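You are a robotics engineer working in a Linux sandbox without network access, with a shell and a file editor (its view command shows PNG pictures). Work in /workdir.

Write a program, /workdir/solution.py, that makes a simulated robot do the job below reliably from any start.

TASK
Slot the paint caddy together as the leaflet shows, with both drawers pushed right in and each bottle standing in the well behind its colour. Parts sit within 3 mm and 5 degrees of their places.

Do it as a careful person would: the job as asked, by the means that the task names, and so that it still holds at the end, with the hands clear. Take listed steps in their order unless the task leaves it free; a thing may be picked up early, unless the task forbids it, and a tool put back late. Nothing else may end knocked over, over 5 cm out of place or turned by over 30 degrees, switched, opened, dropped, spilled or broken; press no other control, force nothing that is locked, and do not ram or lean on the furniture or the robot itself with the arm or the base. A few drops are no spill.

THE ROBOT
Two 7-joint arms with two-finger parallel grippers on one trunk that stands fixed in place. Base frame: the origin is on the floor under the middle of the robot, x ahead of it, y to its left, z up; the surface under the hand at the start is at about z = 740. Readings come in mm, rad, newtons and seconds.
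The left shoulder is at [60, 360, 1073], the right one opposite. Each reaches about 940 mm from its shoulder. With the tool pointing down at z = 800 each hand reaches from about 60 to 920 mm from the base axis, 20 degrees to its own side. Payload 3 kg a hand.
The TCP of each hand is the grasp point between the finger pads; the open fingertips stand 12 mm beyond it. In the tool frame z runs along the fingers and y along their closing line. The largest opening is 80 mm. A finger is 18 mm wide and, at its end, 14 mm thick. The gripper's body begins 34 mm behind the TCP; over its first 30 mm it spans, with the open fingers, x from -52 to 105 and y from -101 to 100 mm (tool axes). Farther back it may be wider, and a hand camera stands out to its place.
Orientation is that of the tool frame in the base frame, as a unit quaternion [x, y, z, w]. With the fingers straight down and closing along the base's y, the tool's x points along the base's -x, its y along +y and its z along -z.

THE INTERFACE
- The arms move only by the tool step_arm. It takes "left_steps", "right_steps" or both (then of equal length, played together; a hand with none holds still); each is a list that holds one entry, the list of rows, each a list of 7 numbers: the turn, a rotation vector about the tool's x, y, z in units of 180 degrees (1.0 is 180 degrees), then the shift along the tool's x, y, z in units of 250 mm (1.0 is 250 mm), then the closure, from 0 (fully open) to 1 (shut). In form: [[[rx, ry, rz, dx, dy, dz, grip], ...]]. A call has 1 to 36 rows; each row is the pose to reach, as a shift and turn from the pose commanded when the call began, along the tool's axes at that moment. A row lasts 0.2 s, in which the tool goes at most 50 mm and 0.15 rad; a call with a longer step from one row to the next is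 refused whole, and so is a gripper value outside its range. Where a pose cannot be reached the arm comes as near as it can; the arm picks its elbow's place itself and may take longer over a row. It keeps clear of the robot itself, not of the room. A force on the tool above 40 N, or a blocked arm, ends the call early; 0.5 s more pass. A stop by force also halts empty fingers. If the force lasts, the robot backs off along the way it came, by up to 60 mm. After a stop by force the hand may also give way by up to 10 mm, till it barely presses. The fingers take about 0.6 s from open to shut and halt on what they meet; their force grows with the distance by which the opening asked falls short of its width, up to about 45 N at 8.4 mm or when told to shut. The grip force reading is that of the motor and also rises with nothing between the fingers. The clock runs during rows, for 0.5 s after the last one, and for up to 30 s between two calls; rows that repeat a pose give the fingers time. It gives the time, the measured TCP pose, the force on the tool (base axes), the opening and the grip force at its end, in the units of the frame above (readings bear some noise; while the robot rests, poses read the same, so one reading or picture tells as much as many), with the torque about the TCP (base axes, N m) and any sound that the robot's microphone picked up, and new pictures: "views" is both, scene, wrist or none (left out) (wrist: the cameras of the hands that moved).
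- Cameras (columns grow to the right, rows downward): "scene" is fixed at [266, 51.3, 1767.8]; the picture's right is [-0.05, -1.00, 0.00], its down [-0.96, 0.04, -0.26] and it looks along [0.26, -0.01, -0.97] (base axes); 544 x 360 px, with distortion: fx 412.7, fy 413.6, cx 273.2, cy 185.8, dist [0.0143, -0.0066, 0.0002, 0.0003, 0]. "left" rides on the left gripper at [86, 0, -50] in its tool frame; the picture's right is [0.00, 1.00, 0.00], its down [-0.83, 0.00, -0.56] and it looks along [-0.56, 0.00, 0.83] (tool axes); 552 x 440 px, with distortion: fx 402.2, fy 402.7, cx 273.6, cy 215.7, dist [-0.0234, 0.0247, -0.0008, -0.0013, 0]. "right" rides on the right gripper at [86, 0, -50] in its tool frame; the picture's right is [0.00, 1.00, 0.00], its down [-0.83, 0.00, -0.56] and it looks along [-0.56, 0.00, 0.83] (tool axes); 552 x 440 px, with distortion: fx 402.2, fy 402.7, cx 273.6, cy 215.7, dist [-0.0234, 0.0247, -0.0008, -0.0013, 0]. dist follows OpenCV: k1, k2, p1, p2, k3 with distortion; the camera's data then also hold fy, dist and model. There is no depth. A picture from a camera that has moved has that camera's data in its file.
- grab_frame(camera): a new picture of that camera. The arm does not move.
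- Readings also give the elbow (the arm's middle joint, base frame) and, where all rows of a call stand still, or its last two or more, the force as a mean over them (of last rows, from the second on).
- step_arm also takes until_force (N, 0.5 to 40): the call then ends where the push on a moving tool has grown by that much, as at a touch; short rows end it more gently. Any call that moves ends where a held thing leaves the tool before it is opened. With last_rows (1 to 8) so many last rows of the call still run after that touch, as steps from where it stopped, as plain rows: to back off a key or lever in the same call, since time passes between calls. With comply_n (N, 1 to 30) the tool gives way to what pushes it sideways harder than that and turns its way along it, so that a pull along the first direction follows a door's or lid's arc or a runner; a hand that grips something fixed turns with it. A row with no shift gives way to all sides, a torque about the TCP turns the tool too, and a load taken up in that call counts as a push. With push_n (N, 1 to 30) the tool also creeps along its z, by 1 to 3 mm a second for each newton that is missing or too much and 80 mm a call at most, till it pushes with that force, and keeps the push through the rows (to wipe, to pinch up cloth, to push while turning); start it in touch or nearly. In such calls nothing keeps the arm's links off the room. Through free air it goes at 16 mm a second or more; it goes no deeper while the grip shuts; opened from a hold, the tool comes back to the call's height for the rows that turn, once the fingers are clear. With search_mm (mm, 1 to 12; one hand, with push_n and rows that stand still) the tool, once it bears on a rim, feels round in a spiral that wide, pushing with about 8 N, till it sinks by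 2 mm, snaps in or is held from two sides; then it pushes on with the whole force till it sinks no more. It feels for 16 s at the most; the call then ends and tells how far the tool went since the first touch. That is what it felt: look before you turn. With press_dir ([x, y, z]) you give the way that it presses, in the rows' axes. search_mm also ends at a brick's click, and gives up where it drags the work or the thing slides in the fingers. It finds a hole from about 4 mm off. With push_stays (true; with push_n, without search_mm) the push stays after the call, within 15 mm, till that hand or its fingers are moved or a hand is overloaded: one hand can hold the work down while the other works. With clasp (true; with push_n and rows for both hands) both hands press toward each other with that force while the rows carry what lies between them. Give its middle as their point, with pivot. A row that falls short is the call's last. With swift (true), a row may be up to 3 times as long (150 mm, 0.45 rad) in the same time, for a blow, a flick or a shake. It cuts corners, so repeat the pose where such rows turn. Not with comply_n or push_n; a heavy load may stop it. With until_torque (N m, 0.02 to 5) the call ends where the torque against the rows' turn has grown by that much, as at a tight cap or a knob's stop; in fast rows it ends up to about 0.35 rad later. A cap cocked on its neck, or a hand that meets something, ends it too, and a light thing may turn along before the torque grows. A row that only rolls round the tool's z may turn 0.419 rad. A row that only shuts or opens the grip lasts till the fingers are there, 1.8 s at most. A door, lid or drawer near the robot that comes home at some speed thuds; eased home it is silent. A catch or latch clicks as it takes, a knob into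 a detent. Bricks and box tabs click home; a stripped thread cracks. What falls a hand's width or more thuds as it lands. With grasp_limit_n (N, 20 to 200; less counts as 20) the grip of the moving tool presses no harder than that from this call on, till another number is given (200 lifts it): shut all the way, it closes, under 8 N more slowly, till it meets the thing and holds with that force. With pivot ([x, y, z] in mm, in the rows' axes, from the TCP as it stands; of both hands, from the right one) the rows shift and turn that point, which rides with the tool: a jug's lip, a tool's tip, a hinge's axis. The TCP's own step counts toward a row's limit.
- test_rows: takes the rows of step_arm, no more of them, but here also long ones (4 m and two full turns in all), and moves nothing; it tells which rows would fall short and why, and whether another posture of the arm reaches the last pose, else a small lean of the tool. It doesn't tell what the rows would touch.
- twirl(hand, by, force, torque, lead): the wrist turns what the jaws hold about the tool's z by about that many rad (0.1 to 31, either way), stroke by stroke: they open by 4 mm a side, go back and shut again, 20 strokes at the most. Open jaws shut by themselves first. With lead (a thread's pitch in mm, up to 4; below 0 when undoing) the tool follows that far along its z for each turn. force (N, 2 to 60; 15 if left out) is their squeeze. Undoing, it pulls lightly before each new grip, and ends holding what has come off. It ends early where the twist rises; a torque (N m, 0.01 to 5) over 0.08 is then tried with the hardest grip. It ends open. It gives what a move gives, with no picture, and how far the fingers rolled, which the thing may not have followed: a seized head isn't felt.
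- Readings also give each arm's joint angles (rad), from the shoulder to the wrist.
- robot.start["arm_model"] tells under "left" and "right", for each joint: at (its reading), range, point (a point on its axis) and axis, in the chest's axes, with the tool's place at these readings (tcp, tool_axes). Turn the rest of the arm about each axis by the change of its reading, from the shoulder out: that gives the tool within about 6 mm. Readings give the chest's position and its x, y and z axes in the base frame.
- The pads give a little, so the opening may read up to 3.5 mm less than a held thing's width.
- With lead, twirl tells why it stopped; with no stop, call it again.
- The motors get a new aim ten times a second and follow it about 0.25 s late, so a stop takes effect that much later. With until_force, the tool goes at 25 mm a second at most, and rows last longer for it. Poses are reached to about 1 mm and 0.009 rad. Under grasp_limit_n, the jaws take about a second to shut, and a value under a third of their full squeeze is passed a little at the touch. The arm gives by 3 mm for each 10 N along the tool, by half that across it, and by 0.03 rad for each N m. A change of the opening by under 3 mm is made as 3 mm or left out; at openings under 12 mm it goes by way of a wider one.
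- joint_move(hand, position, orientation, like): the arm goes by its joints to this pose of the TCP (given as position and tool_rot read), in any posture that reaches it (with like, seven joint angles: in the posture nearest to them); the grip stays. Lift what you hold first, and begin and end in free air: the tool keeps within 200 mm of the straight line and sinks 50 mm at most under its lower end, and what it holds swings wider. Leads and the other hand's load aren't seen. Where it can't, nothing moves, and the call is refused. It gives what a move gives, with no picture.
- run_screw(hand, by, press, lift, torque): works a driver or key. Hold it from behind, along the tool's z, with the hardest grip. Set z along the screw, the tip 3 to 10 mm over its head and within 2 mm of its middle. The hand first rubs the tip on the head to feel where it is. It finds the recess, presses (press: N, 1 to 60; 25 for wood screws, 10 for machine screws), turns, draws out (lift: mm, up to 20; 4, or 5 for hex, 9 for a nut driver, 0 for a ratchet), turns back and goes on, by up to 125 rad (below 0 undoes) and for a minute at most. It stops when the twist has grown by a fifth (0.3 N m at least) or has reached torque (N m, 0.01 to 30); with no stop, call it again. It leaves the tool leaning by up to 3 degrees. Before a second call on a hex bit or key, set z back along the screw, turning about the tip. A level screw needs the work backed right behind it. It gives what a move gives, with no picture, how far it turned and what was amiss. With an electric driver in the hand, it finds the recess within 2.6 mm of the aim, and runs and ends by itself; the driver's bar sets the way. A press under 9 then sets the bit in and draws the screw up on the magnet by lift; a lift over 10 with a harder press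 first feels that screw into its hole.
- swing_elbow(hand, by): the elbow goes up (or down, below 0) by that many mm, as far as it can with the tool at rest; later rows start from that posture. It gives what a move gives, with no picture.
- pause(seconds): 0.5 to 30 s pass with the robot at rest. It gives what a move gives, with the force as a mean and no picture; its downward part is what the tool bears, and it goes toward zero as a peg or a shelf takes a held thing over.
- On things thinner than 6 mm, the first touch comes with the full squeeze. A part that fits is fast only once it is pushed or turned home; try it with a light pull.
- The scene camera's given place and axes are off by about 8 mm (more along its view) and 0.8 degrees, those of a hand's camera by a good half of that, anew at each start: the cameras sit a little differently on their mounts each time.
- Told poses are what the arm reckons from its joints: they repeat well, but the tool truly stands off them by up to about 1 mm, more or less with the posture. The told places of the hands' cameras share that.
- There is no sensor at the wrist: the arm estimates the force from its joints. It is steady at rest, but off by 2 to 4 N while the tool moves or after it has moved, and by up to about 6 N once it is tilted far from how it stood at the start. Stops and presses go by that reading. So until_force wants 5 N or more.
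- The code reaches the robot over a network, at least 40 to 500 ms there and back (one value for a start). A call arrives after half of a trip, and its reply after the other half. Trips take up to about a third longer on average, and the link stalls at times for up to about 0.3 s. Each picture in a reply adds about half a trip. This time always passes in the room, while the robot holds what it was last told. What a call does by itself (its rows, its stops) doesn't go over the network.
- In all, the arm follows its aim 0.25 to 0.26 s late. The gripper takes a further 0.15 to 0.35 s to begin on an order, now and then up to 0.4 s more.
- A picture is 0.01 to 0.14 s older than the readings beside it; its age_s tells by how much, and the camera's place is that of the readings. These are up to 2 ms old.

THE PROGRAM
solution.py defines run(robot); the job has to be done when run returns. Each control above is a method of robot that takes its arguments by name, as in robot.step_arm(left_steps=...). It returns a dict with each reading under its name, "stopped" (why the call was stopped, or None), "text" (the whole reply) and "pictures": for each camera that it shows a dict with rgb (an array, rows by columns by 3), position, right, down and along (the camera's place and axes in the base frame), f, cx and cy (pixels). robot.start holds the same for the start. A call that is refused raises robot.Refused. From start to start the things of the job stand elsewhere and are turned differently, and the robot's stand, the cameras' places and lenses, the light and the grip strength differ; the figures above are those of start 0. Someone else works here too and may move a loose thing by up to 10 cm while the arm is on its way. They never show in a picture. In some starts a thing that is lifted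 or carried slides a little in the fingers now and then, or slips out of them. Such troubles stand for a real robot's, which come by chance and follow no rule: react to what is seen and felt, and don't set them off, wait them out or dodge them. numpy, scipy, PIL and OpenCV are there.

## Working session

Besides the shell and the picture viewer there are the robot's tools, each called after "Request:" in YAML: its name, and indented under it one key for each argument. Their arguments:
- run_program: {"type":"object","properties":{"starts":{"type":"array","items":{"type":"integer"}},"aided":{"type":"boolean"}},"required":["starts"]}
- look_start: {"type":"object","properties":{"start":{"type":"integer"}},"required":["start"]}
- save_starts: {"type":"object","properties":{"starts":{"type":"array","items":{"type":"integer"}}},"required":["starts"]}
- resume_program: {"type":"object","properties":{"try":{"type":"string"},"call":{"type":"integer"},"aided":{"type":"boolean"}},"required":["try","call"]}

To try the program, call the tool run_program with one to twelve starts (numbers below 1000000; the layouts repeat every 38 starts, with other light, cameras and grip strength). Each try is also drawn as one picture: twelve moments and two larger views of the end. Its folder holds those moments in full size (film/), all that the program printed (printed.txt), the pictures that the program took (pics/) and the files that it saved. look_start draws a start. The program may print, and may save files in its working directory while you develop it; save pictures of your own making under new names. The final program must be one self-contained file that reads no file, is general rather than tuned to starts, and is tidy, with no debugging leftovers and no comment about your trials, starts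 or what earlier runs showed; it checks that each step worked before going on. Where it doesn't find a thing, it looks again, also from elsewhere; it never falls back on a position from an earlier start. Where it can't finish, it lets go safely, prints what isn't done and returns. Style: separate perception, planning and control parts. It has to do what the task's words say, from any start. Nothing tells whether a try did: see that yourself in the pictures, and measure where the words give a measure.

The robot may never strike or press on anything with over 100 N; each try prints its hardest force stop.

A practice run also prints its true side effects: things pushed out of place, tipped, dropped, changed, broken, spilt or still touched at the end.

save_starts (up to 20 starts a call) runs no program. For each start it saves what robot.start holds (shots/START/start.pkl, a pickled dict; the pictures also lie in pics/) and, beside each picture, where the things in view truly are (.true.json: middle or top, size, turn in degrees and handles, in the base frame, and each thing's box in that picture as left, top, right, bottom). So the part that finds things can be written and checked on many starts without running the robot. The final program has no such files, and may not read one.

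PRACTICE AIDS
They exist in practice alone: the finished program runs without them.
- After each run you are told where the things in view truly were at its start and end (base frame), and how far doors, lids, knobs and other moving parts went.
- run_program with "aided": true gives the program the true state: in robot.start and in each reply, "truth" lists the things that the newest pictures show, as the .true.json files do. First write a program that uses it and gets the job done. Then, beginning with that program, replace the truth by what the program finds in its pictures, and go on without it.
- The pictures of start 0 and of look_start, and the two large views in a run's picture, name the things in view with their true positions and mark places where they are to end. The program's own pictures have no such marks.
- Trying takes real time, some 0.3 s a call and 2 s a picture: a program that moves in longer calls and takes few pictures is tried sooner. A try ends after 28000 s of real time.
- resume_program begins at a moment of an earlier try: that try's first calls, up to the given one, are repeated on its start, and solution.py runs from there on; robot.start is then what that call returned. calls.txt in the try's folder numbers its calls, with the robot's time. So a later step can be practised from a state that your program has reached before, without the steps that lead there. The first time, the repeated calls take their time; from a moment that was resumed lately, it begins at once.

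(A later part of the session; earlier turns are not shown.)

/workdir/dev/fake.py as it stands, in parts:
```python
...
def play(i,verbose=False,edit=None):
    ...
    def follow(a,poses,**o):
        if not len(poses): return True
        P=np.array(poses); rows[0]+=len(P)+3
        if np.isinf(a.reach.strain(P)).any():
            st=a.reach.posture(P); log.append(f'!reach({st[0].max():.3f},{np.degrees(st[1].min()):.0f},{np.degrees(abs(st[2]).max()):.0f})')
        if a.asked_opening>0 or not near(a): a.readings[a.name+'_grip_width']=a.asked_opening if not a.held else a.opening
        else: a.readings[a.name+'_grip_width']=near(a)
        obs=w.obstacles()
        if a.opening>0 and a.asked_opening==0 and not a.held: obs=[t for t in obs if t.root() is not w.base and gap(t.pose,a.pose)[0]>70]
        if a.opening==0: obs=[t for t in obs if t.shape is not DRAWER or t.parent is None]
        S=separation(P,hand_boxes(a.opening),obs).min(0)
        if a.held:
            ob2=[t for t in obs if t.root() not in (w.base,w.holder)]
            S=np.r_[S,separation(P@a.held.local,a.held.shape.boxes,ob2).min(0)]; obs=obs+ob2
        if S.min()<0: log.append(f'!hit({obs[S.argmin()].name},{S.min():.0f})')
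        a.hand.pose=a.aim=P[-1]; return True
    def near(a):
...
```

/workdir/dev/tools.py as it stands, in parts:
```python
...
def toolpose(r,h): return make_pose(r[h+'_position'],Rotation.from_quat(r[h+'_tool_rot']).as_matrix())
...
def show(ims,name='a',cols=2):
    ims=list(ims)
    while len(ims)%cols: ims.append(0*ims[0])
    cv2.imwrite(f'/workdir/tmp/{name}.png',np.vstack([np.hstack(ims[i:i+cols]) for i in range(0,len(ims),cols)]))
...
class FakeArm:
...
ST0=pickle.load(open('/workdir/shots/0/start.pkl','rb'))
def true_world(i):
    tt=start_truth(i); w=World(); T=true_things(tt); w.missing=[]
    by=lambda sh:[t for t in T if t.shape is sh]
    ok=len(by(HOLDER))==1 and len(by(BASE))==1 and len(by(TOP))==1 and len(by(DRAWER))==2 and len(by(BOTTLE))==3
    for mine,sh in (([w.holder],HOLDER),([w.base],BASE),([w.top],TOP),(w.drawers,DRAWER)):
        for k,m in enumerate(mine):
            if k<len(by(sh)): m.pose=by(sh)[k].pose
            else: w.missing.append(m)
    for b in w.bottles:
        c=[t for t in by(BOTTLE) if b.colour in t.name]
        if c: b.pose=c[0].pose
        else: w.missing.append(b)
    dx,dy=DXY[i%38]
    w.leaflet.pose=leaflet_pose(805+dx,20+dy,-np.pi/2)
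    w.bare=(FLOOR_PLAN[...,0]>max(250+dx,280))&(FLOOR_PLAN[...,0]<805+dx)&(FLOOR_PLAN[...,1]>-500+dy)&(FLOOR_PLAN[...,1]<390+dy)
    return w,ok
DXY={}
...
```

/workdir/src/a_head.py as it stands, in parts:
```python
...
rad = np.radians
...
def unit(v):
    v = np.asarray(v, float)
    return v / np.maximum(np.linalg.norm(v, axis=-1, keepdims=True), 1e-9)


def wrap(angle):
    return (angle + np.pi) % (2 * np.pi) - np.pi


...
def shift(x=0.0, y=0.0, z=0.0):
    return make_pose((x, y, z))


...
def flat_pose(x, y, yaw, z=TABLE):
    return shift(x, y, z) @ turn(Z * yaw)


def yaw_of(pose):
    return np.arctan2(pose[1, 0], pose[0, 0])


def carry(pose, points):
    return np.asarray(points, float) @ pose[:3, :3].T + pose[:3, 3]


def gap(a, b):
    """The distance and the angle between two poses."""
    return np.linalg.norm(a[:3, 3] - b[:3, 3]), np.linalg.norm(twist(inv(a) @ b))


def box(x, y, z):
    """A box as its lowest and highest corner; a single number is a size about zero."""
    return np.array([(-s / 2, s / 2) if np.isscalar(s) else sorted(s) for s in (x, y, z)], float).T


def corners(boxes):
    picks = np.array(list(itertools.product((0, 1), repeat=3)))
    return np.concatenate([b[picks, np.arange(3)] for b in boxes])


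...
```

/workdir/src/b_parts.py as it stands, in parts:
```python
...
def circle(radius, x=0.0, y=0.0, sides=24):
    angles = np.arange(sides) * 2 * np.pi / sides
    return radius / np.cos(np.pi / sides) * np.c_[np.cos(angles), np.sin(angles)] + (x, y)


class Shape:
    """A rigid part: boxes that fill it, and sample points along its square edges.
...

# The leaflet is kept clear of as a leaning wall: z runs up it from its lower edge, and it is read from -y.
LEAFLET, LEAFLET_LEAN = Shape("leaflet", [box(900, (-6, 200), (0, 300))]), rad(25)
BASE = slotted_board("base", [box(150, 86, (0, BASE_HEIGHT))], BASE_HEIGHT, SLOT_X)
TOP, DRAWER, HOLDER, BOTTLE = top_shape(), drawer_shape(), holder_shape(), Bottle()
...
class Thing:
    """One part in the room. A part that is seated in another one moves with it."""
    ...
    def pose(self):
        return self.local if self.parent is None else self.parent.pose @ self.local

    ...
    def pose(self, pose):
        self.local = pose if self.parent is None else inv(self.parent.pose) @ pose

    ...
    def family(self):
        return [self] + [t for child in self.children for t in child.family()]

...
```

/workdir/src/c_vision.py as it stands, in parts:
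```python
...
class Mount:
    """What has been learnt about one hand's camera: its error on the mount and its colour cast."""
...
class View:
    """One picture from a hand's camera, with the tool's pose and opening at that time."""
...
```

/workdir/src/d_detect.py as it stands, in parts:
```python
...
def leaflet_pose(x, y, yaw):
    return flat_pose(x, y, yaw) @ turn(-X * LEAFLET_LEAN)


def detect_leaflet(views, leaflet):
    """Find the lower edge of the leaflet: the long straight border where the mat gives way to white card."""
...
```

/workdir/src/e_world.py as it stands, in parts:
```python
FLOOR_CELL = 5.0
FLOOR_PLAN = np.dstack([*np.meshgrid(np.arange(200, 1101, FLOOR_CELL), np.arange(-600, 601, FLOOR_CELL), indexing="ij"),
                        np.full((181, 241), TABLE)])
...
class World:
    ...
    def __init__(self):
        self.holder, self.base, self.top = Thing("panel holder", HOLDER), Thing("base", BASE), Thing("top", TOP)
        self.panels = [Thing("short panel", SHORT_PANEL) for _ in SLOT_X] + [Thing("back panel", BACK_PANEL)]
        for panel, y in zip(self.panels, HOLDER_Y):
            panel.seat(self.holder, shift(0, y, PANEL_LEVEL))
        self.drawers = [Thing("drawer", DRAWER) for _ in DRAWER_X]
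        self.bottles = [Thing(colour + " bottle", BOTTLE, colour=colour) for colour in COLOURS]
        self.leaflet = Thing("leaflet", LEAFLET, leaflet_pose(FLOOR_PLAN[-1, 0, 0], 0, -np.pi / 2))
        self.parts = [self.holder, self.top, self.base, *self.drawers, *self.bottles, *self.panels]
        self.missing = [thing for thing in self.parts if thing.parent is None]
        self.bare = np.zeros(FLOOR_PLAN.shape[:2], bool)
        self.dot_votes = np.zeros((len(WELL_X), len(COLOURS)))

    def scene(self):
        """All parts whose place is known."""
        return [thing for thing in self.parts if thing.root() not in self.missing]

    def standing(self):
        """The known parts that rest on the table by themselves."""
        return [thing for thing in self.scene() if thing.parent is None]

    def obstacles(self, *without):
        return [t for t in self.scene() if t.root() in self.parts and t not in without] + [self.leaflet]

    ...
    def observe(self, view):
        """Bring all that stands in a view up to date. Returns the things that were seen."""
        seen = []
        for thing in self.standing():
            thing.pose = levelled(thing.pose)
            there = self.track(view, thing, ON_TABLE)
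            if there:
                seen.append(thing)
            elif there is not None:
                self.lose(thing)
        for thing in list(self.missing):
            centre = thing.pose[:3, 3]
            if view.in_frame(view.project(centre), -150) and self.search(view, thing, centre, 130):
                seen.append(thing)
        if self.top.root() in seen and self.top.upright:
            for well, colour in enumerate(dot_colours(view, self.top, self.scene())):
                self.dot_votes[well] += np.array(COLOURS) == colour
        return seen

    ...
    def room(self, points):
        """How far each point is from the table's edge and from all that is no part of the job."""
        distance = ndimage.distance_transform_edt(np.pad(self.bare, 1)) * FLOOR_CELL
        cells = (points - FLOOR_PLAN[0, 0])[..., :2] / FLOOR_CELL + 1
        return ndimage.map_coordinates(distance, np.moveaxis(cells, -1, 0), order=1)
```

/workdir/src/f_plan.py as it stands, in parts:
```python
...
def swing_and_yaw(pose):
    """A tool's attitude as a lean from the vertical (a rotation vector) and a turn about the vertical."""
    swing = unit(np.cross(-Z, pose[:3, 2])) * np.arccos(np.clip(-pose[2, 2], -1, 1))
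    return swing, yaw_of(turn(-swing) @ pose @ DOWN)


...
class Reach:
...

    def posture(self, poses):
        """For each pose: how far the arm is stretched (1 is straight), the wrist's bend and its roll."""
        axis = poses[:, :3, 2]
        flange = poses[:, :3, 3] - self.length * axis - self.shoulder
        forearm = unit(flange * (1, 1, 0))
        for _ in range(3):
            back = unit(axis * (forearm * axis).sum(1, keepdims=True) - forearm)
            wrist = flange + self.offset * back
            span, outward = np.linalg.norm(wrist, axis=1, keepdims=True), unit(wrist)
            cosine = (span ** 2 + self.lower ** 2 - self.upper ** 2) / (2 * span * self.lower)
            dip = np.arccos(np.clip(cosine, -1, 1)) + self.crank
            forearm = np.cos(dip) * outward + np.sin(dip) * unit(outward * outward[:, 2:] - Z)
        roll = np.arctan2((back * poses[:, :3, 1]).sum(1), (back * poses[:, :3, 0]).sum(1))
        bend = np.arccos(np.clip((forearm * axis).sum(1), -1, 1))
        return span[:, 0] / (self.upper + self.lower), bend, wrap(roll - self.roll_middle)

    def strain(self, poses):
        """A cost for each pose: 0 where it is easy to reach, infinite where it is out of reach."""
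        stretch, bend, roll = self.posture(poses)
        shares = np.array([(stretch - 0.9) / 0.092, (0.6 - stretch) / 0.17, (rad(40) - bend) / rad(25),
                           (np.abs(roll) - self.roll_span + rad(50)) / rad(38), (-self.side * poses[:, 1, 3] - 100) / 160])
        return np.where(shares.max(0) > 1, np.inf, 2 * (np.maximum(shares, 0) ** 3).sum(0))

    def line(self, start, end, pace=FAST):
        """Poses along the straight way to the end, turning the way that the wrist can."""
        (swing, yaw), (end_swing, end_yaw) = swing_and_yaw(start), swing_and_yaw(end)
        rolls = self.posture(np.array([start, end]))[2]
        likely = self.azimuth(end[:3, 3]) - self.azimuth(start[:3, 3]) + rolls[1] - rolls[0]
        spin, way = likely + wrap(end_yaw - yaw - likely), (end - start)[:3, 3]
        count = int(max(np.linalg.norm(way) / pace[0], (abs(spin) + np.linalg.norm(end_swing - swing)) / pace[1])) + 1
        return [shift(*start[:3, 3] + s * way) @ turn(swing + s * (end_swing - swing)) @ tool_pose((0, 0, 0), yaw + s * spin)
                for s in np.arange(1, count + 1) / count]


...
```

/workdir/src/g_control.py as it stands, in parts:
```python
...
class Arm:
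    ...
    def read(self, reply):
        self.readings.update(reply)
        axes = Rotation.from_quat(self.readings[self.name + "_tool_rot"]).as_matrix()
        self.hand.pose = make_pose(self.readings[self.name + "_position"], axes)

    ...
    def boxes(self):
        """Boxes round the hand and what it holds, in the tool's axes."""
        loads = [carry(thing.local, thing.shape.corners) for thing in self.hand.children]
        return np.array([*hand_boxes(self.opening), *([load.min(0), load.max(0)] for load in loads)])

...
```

```bash
cd /workdir && cat > tmp/t8.py <<'EOF'
exec(open('/workdir/dev/tools.py').read())
a=FakeArm('right',ST0); n=0
for tag,p,got,q,el,ok,st in pickle.load(open('/workdir/runs/010_start6/post.pkl','rb')):
    s,b,r=[x[0] for x in a.reach.posture(p[None])]; sw,yaw=swing_and_yaw(p)
    r=np.degrees(r+a.reach.roll_middle); err=r+np.degrees(q[6]); strain=a.reach.strain(p[None])[0]
    pitch=np.degrees(np.arcsin(p[:2,2]@[np.cos(yaw),np.sin(yaw)]))
    if tag=='far' or not ok or abs(err)>12 or np.isinf(strain):
        print(tag,p[:2,3].round(),'yaw %.0f p %.0f | st %.3f bend %.0f/%.0f roll %.0f/%.0f q4 %.2f q5 %.0f| strain %.1f'%(np.degrees(yaw),pitch,s,np.degrees(b),np.degrees(q[5]),r,-np.degrees(q[6]),q[3],np.degrees(q[4]),strain),'ok' if ok else 'FAIL %.0f %.2f'%gap(p,got),(st or '')[:50])
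    else: n+=1
print(n,'others fine')
EOF
python3 tmp/t8.py
```

```text
far [ 836. -438.] yaw 0 p 0 | st 0.963 bend 66/67 roll 6/6 q4 1.01 q5 -0| strain 0.6 ok 
far [ 851. -439.] yaw 0 p 0 | st 0.984 bend 71/71 roll 6/6 q4 0.83 q5 -0| strain 1.5 ok 
far [ 858. -440.] yaw 0 p 0 | st 0.994 bend 75/75 roll 6/6 q4 0.69 q5 -0| strain inf ok 
far [ 864. -441.] yaw 0 p 0 | st 1.002 bend 81/81 roll 6/6 q4 0.43 q5 -0| strain inf ok 
far [ 870. -441.] yaw 0 p 0 | st 1.010 bend 81/81 roll 6/6 q4 0.43 q5 -0| strain inf FAIL 7 0.00 
far [ 878. -442.] yaw 0 p 0 | st 1.021 bend 81/82 roll 6/5 q4 0.43 q5 -0| strain inf FAIL 18 0.00 
lean [400.   0.] yaw -160 p -28 | st 0.476 bend 11/12 roll 117/87 q4 2.52 q5 -76| strain inf ok 
lean [400.   0.] yaw 20 p 20 | st 0.492 bend 12/13 roll -50/-64 q4 2.56 q5 -43| strain inf ok 
lean [ 470. -100.] yaw 180 p -28 | st 0.476 bend 14/14 roll 104/82 q4 2.55 q5 -74| strain inf ok 
lean [ 470. -100.] yaw -160 p -15 | st 0.485 bend 13/13 roll 159/153 q4 2.60 q5 -18| strain inf ok 
lean [ 470. -100.] yaw -160 p -28 | st 0.438 bend 10/1 roll 154/95 q4 2.54 q5 -82| strain inf ok 
lean [ 470. -100.] yaw 20 p 20 | st 0.464 bend 7/6 roll -15/-37 q4 2.64 q5 -29| strain inf ok 
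lean [470. 120.] yaw 180 p -15 | st 0.715 bend 33/38 roll 112/100 q4 2.00 q5 -40| strain 0.1 ok 
lean [470. 120.] yaw -160 p -15 | st 0.697 bend 26/32 roll 137/121 q4 2.04 q5 -40| strain 0.3 ok 
lean [470. 120.] yaw -160 p -28 | st 0.664 bend 16/22 roll 116/99 q4 2.10 q5 -62| strain 1.8 ok 
lean [560.   0.] yaw 180 p -15 | st 0.681 bend 27/32 roll 128/115 q4 2.09 q5 -39| strain 0.3 ok 
lean [560.   0.] yaw 180 p -28 | st 0.654 bend 19/25 roll 106/92 q4 2.14 q5 -62| strain 1.1 ok 
lean [560.   0.] yaw -160 p -15 | st 0.668 bend 22/27 roll 155/137 q4 2.12 q5 -37| strain 0.7 ok 
lean [560.   0.] yaw -160 p -28 | st 0.620 bend 8/12 roll 152/114 q4 2.18 q5 -61| strain inf ok 
lean [650. -30.] yaw 180 p -15 | st 0.758 bend 30/36 roll 139/124 q4 1.86 q5 -38| strain 0.1 ok 
lean [650. -30.] yaw 180 p -28 | st 0.724 bend 18/24 roll 119/105 q4 1.95 q5 -57| strain 1.3 ok 
lean [650. -30.] yaw -160 p -15 | st 0.748 bend 27/33 roll 166/145 q4 1.89 q5 -38| strain 0.3 ok 
lean [650. -30.] yaw -160 p -28 | st 0.700 bend 8/15 roll 161/129 q4 1.99 q5 -54| strain inf ok 
rand [574.  28.] yaw -128 p 30 | st 0.933 bend 94/99 roll 192/180 q4 1.19 q5 -29| strain 1.3 ok 
rand [ 511. -196.] yaw -132 p -30 | st 0.455 bend 13/12 roll -109/-86 q4 2.59 q5 74| strain inf ok 
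rand [ 637. -156.] yaw -80 p 30 | st 0.776 bend 62/58 roll -126/-119 q4 1.86 q5 -20| strain inf ok 
rand [ 695. -382.] yaw 10 p 30 | st 0.637 bend 7/3 roll 19/30 q4 2.23 q5 17| strain inf ok 
rand [573. -61.] yaw -127 p -15 | st 0.642 bend 24/23 roll 215/204 q4 2.23 q5 -2| strain inf ok 
rand [ 661. -314.] yaw -151 p -42 | st 0.614 bend 16/16 roll -88/-66 q4 2.20 q5 98| strain 2.0 ok 
rand [494. -54.] yaw -104 p 15 | st 0.683 bend 56/58 roll 211/208 q4 2.11 q5 -16| strain inf ok 
rand [ 523. -155.] yaw -109 p 15 | st 0.644 bend 54/56 roll 215/209 q4 2.21 q5 -22| strain inf ok 
rand [ 514. -140.] yaw 170 p -30 | st 0.504 bend 17/18 roll 97/83 q4 2.52 q5 -68| strain 1.8 ok 
64 others fine
```

```bash
cd /workdir && python3 - <<'EOF'
p='src/f_plan.py'; s=open(p).read()
old=s[s.index('    def posture(self'):s.index('    def line(self')]
new='''    def posture(self, poses):
        """For each pose: how far the arm is stretched (1 is straight), and the wrist's roll from mid-range."""
        axis = poses[:, :3, 2]
        flange = poses[:, :3, 3] - self.length * axis - self.shoulder
        forearm = ahead = unit(flange * (1, 1, 0))
        for _ in range(3):
            # The wrist's centre lies off the tool's axis, back along the forearm; "ahead" decides where they align.
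            guide = forearm + 0.25 * ahead
            back = unit(axis * (guide * axis).sum(1, keepdims=True) - guide)
            wrist = flange + self.offset * back
            span, outward = np.linalg.norm(wrist, axis=1, keepdims=True), unit(wrist)
            cosine = (span ** 2 + self.lower ** 2 - self.upper ** 2) / (2 * span * self.lower)
            dip = np.arccos(np.clip(cosine, -1, 1)) + self.crank
            forearm = np.cos(dip) * outward + np.sin(dip) * unit(outward * outward[:, 2:] - Z)
        roll = np.arctan2((back * poses[:, :3, 1]).sum(1), (back * poses[:, :3, 0]).sum(1))
        return span[:, 0] / (self.upper + self.lower), wrap(roll - self.roll_middle)

    def strain(self, poses):
        """A cost for each pose: 0 where it is easy to reach, infinite where it is out of reach."""
        stretch, roll = self.posture(poses)
        across = -self.side * poses[:, 1, 3]
        shares = np.array([(stretch - 0.9) / 0.096, (0.52 - stretch) / 0.14, (across - 100) / 160,
                           (np.abs(roll) - self.roll_span + rad(40)) / rad(33)])
        return np.where(shares.max(0) > 1, np.inf, 2 * (np.maximum(shares, 0) ** 3).sum(0))

'''
s=s.replace(old,new).replace("self.posture(np.array([start, end]))[2]","self.posture(np.array([start, end]))[1]")
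open(p,'w').write(s)
p='src/b_parts.py'; s=open(p).read()
s=s.replace('''# The leaflet is kept clear of as a leaning wall: z runs up it from its lower edge, and it is read from -y.
LEAFLET, LEAFLET_LEAN = Shape("leaflet", [box(900, (-6, 200), (0, 300))]), rad(25)
''','''def leaflet_shape(ends=(-450, 450)):
    """The leaflet as a leaning wall: z runs up it from its lower edge, and it is read from -y."""
    return Shape("leaflet", [box(ends, (-6, 200), (0, 300))])


LEAFLET_LEAN = rad(25)
''')
open(p,'w').write(s)
p='src/e_world.py'; s=open(p).read()
s=s.replace('Thing("leaflet", LEAFLET, leaflet','Thing("leaflet", leaflet_shape(), leaflet')
s=s.replace('''        for thing in self.standing():
            extent =''','''        along = np.arange(-450, 451, FLOOR_CELL)
        behind = flat_pose(*self.leaflet.pose[:2, 3], yaw_of(self.leaflet.pose)) @ shift(y=30)
        beside = along[self.room(carry(behind, along[:, None] * X)) > 12]
        self.leaflet.shape = leaflet_shape((beside[beside < 0].max(initial=-450), beside[beside > 0].min(initial=450)))
        for thing in self.standing():
            extent =''')
open(p,'w').write(s)
p='dev/fake.py'; s=open(p).read()
s=s.replace("log.append(f'!reach({st[0].max():.3f},{np.degrees(st[1].min()):.0f},{np.degrees(abs(st[2]).max()):.0f})')","log.append(f'!reach({st[0].min():.2f},{st[0].max():.3f},{np.degrees(abs(st[1]).max()):.0f})')")
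s=s.replace("        if a.opening==0: obs","        if a.asked_opening==0 and not a.held and len(P)>5 and a.opening>0: obs=w.obstacles(*w.base.family())\n        if a.opening==0: obs")
s=s.replace("        a.hand.pose=a.aim=P[-1]; return True","        a.hand.pose=a.aim=P[-1]; return True")
open(p,'w').write(s)
p='dev/tools.py'; s=open(p).read()
s=s.replace("    w.leaflet.pose=leaflet_pose(805+dx,20+dy,-np.pi/2)\n","    lx,lyaw=LEAF[i%38]; w.leaflet.pose=leaflet_pose(lx,10+dy,lyaw); w.leaflet.shape=leaflet_shape((-240,240))\n")
s=s.replace("(FLOOR_PLAN[...,0]<805+dx)","(FLOOR_PLAN[...,0]<lx)")
s+='''
if os.path.exists('/workdir/tmp/leaf.pkl'): LEAF,DXY=pickle.load(open('/workdir/tmp/leaf.pkl','rb'))
'''
open(p,'w').write(s)
EOF
cat > tmp/t9.py <<'EOF'
exec(open('/workdir/dev/tools.py').read())
L={}
for i in range(38):
    s=pickle.load(open(f'/workdir/shots/{i}/start.pkl','rb'))
    vs=[View(s['pictures'][h],Mount(),toolpose(s,h),80) for h in ('left','right')]
    lf=Thing('l',leaflet_shape()); ok=detect_leaflet(vs,lf); dx,dy=DXY[i]
    yaw=yaw_of(lf.pose); x=lf.pose[0,3]+(10+dy-lf.pose[1,3])*np.cos(yaw)/np.sin(yaw) if ok else 820+dx
    L[i]=(x,yaw if ok else -np.pi/2); print(i,DXY[i],ok,round(x-dx),round(np.degrees(yaw)),end=' | ')
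pickle.dump((L,DXY),open('/workdir/tmp/leaf.pkl','wb'))
EOF
python3 tmp/t9.py; echo; python3 dev/fake.py 2>&1 | cut -c1-250
```

```text
0 (0.0, 0.0) True 803 -86 | 1 (100.0, -50.0) True 836 -90 | 2 (100.0, 0.0) True 833 -90 | 3 (50, 0) True 832 -89 | 4 (0.0, 50.0) True 840 -90 | 5 (0.0, -150.0) True 838 -89 | 6 (150.0, -100.0) True 834 -88 | 7 (0.0, -50.0) True 814 -93 | 8 (0.0, -150.0) True 831 -90 | 9 (50.0, 50.0) True 828 -89 | 10 (50.0, -150.0) True 828 -92 | 11 (100.0, -100.0) True 804 -84 | 12 (0.0, -50.0) True 831 -90 | 13 (0.0, 0.0) True 831 -90 | 14 (0.0, -100.0) True 841 -89 | 15 (100.0, 50.0) True 838 -92 | 16 (0.0, -50.0) True 834 -91 | 17 (0.0, -50.0) True 807 -89 | 18 (50.0, -50.0) True 834 -91 | 19 (0.0, -50.0) True 841 -89 | 20 (50.0, -50.0) True 814 -86 | 21 (50.0, -50.0) True 839 -89 | 22 (50.0, -100.0) True 843 -91 | 23 (50.0, -100.0) True 841 -90 | 24 (50.0, -100.0) True 817 -92 | 25 (50.0, -50.0) True 847 -90 | 26 (0.0, 50.0) True 830 -89 | 27 (0.0, 50.0) True 837 -90 | 28 (50.0, -50.0) True 838 -89 | 29 (0.0, 50.0) True 827 -89 | 30 (0.0, -100.0) True 840 -90 | 31 (50.0, -50.0) True 832 -90 | 32 (50.0, -100.0) True 815 -93 | 33 (100.0, -100.0) True 823 -93 | 34 (0.0, -50.0) True 846 -90 | 35 (50, 0) True 922 -90 | 36 (50.0, 0.0) True 826 -90 | 37 (0.0, -150.0) True 827 -92 | 
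0 (499,59,-75) sh:l sh:r !hit(short panel,-14) sh:l sh:l ba:l to:r dr:r15 dr:r15 bl:r gr:r re:l 1s 314s
1 (640,-20,-105) sh:l sh:l !hit(short panel,-10) sh:l sh:l ba:l to:r dr:r15 dr:rP dr:r15 bl:l30 gr:r30 re:r 1s 340s
2 (622,-8,-94) sh:l sh:l sh:l ba:l to:r15 dr:r15 <second drawer: there is no way to take the drawer> <Not done: the second drawer and all after it> 1s 169s
3 (499,-79,-105) sh:l sh:r !hit(short panel,-10) sh:l sh:l ba:l to:r dr:r15 dr:rP dr:l15 bl:l gr:l re:l15 1s 342s
4 (420,120,-89) sh:l sh:r !hit(short panel,-9) sh:l sh:l ba:l to:r dr:r15 dr:r15 bl:l gr:l re:r 1s 320s
5 (660,-100,-89) sh:l sh:r !hit(short panel,-10) sh:l sh:l15 ba:l to:r15 dr:l15 dr:r15P dr:r15 bl:r gr:r re:r 1s 354s
6 (580,20,-89) sh:l15 sh:r !hit(short panel,-9) sh:l sh:l ba:l <top: there is no way to take the top> <Not done: the top and all after it> 2s 128s
7 (500,0,-74) sh:l sh:r !hit(short panel,-10) sh:l sh:l ba:l to:r dr:r15 <second drawer: there is no way to take the drawer> <Not done: the second drawer and all after it> 1s 189s
8 (500,20,-75) sh:r gr:rP sh:r !hit(short panel,-11) sh:l sh:l ba:l to:r dr:r15 dr:rP dr:r15 bl:r gr:r re:r 2s 363s
9 (500,159,-75) sh:l sh:l !hit(short panel,-11) sh:l !hit(short panel,-15) sh:l bl:rP sh:l ba:l to:r dr:r15 dr:r15 bl:l gr:l re:l 2s 346s
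10 (700,-79,-59) sh:r sh:r !hit(short panel,-14) sh:l sh:r15 ba:l to:r dr:r15 dr:r15 bl:r gr:r re:r15 1s 340s
11 (639,-79,-105) sh:r to:rP sh:r !hit(short panel,-6) sh:l sh:l ba:l to:r dr:r15 dr:r15 bl:r gr:r15 re:r 2s 342s
12 (660,-40,-89) sh:l dr:rP sh:r !hit(short panel,-13) sh:l sh:l ba:l <top: there is no way to take the top> <Not done: the top and all after it> 1s 137s
13 (719,60,-89) sh:l gr:lP sh:l !hit(short panel,-13) sh:l sh:l ba:l15 to:r15P to:r dr:r15 dr:r15 bl:l gr:l re:l 2s 382s
14 (560,-60,-89) sh:l sh:r !hit(short panel,-15) sh:l sh:l ba:l to:r dr:r15 <second drawer: there is no way to take the drawer> <Not done: the second drawer and all after it> 1s 211s
15 (540,160,-44) sh:l sh:l !hit(short panel,-9) sh:l sh:l ba:l to:r30P to:r dr:r15 dr:r15 bl:l42 gr:l re:r15 1s 352s
16 (660,20,-74) sh:l sh:r !hit(short panel,-8) sh:l sh:l ba:l to:r30P to:r dr:r15 dr:rP dr:r15 bl:r gr:r30 re:r15 2s 378s
17 (580,-20,-119) sh:l sh:r !hit(short panel,-11) sh:l sh:l ba:l to:r15 bl:lP dr:r15 dr:r15 bl:l gr:r re:r 2s 360s
18 (619,-19,-105) sh:l sh:r !hit(short panel,-15) sh:l sh:l ba:l to:r dr:r15 dr:rP dr:r15 bl:r gr:l15 re:r15 1s 369s
19 (460,100,-44) sh:l sh:r !hit(short panel,-15) sh:l sh:l ba:l to:r dr:r15 dr:rP dr:r15 bl:r15 gr:l re:l 1s 357s
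20 (720,-60,-89) sh:r re:rP dr:rP sh:r !hit(short panel,-14) sh:l sh:l15 ba:l15 to:r15 dr:r15 dr:r15 bl:r gr:l15 re:r 3s 381s
21 (579,20,-89) sh:l sh:r !hit(short panel,-14) sh:l sh:l ba:l to:r dr:r15 dr:r15 bl:r30 gr:l30 re:r 1s 339s
22 (659,-80,-89) sh:r15 gr:lP sh:r !hit(short panel,-10) sh:l sh:l15 ba:l to:r dr:r15 <second drawer: there is no way to take the drawer> <Not done: the second drawer and all after it> 2s 217s
23 (499,-79,-119) sh:r gr:lP sh:r !hit(short panel,-4) sh:l sh:l ba:l to:r dr:r15 dr:rP dr:r15 bl:r gr:l re:r30 2s 386s
24 (520,-40,-75) sh:l sh:r !hit(short panel,-12) sh:l sh:l ba:l to:r dr:r15 dr:r15P dr:r15 bl:r gr:l15 re:r 1s 357s
25 (500,80,-59) sh:l sh:r !hit(short panel,-5) sh:l sh:l ba:l to:r dr:r15 dr:r15 bl:l gr:l15 re:r15 1s 323s
26 (680,60,-75) sh:l bl:rP sh:l !hit(short panel,-10) sh:l sh:l ba:l to:r dr:r15 dr:r15 bl:l gr:l re:l 2s 345s
27 (500,20,-104) sh:l sh:r !hit(short panel,-14) sh:l sh:l ba:l to:r30 dr:r15 dr:rP dr:r15 bl:l gr:l15 re:l 1s 339s
28 (560,0,-105) sh:l sh:r !hit(short panel,-11) sh:l sh:l <back panel: there is no way to take the back panel> <Not done: the back panel and all after it> 1s 98s
29 (680,80,-90) sh:l sh:l !hit(short panel,-10) sh:l sh:l ba:l to:r15P to:r dr:r15 dr:r15 bl:l15 gr:l re:l 2s 338s
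30 (720,-80,-74) sh:r re:rP sh:r !hit(short panel,-13) sh:l sh:r ba:r to:r dr:r15 dr:r15 bl:r15 gr:r re:r 2s 342s
31 (540,-19,-74) sh:l sh:r !hit(short panel,-13) sh:l sh:l ba:l re:rP to:l30 dr:r15 dr:rP dr:l15 bl:l gr:l15 re:r 2s 390s
32 (659,-40,-75) sh:r gr:lP sh:r !hit(short panel,-10) sh:l sh:r ba:l to:r15 dr:r15 dr:r15P dr:r15 <blue bottle: there is no way to take the blue bottle> <Not done: the blue bottle and all after it> 3s 309s
33 (539,119,-60) sh:l15 sh:r !hit(short panel,-14) sh:l sh:l ba:l to:rP to:r dr:r15 dr:r30P dr:r15 bl:r gr:r re:r15 2s 388s
34 (540,-19,-75) sh:l sh:r !hit(short panel,-10) sh:l sh:l ba:r to:r15P to:r dr:r15 dr:l15 bl:r gr:l re:l15 2s 356s
35 (540,0,-59) sh:l re:rP bl:lP sh:l !hit(short panel,-9) sh:l sh:l ba:l15 <top: there is no way to take the top> <Not done: the top and all after it> 10s 170s
36 (480,80,-75) sh:l sh:r !hit(short panel,-10) sh:l sh:l ba:l to:r dr:r15 dr:r15 bl:r gr:l re:r 1s 342s
37 (741,-104,-79) sh:r sh:r sh:r <back panel: there is no way to take the back panel> <Not done: the back panel and all after it> 1s 71s
```

```bash
cd /workdir && python3 - <<'EOF'
import pickle
L,D=pickle.load(open('/workdir/tmp/leaf.pkl','rb')); D[35]=(150,-50); pickle.dump((L,D),open('/workdir/tmp/leaf.pkl','wb'))
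EOF
cat >> dev/tools.py <<'EOF'
def draw(w,title='',k=.5):
    im=np.full((400,560,3),255,np.uint8); px=lambda P:np.c_[280-P[:,1]*k,(1100-P[:,0])*k].round().astype(np.int32)
    im[tuple(px(FLOOR_PLAN[w.bare]).T[::-1].clip(0,[[399],[559]]))]=200
    for s in (1,-1): cv2.circle(im,tuple(px(np.array([[60,360*s,0]]))[0].tolist()),int(800*k),(255,150,0),1)
    for t in w.scene()+[w.leaflet]:
        col={'red':(0,0,255),'green':(0,160,0),'blue':(255,0,0)}.get(t.colour,(0,0,0))
        for b in t.shape.boxes[:1] if t.shape in (BOTTLE,) else t.shape.boxes:
            P=carry(t.pose,corners([b])); P=P[P[:,2]<900] if t is w.leaflet else P
            cv2.polylines(im,[cv2.convexHull(px(P))],True,col,1)
        if t.shape in (BASE,TOP,DRAWER): cv2.circle(im,tuple(px(carry(t.pose,[[0,-38,0]]))[0].tolist()),3,(255,0,255),-1)
    cv2.putText(im,title,(5,20),0,.6,(0,0,0)); return im[30:370,60:500] if not title else cv2.putText(im[30:370,60:500].copy(),title,(5,20),0,.6,(0,0,0))
EOF
cat > tmp/t10.py <<'EOF'
__name__='x'
exec(open('/workdir/dev/fake.py').read())
show([draw(play(i),str(i)) for i in map(int,sys.argv[1:])],cols=3)
EOF
python3 tmp/t10.py 2 7 14 6 12 35 28 37 32 >/dev/null
```

```text
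(no output)
```

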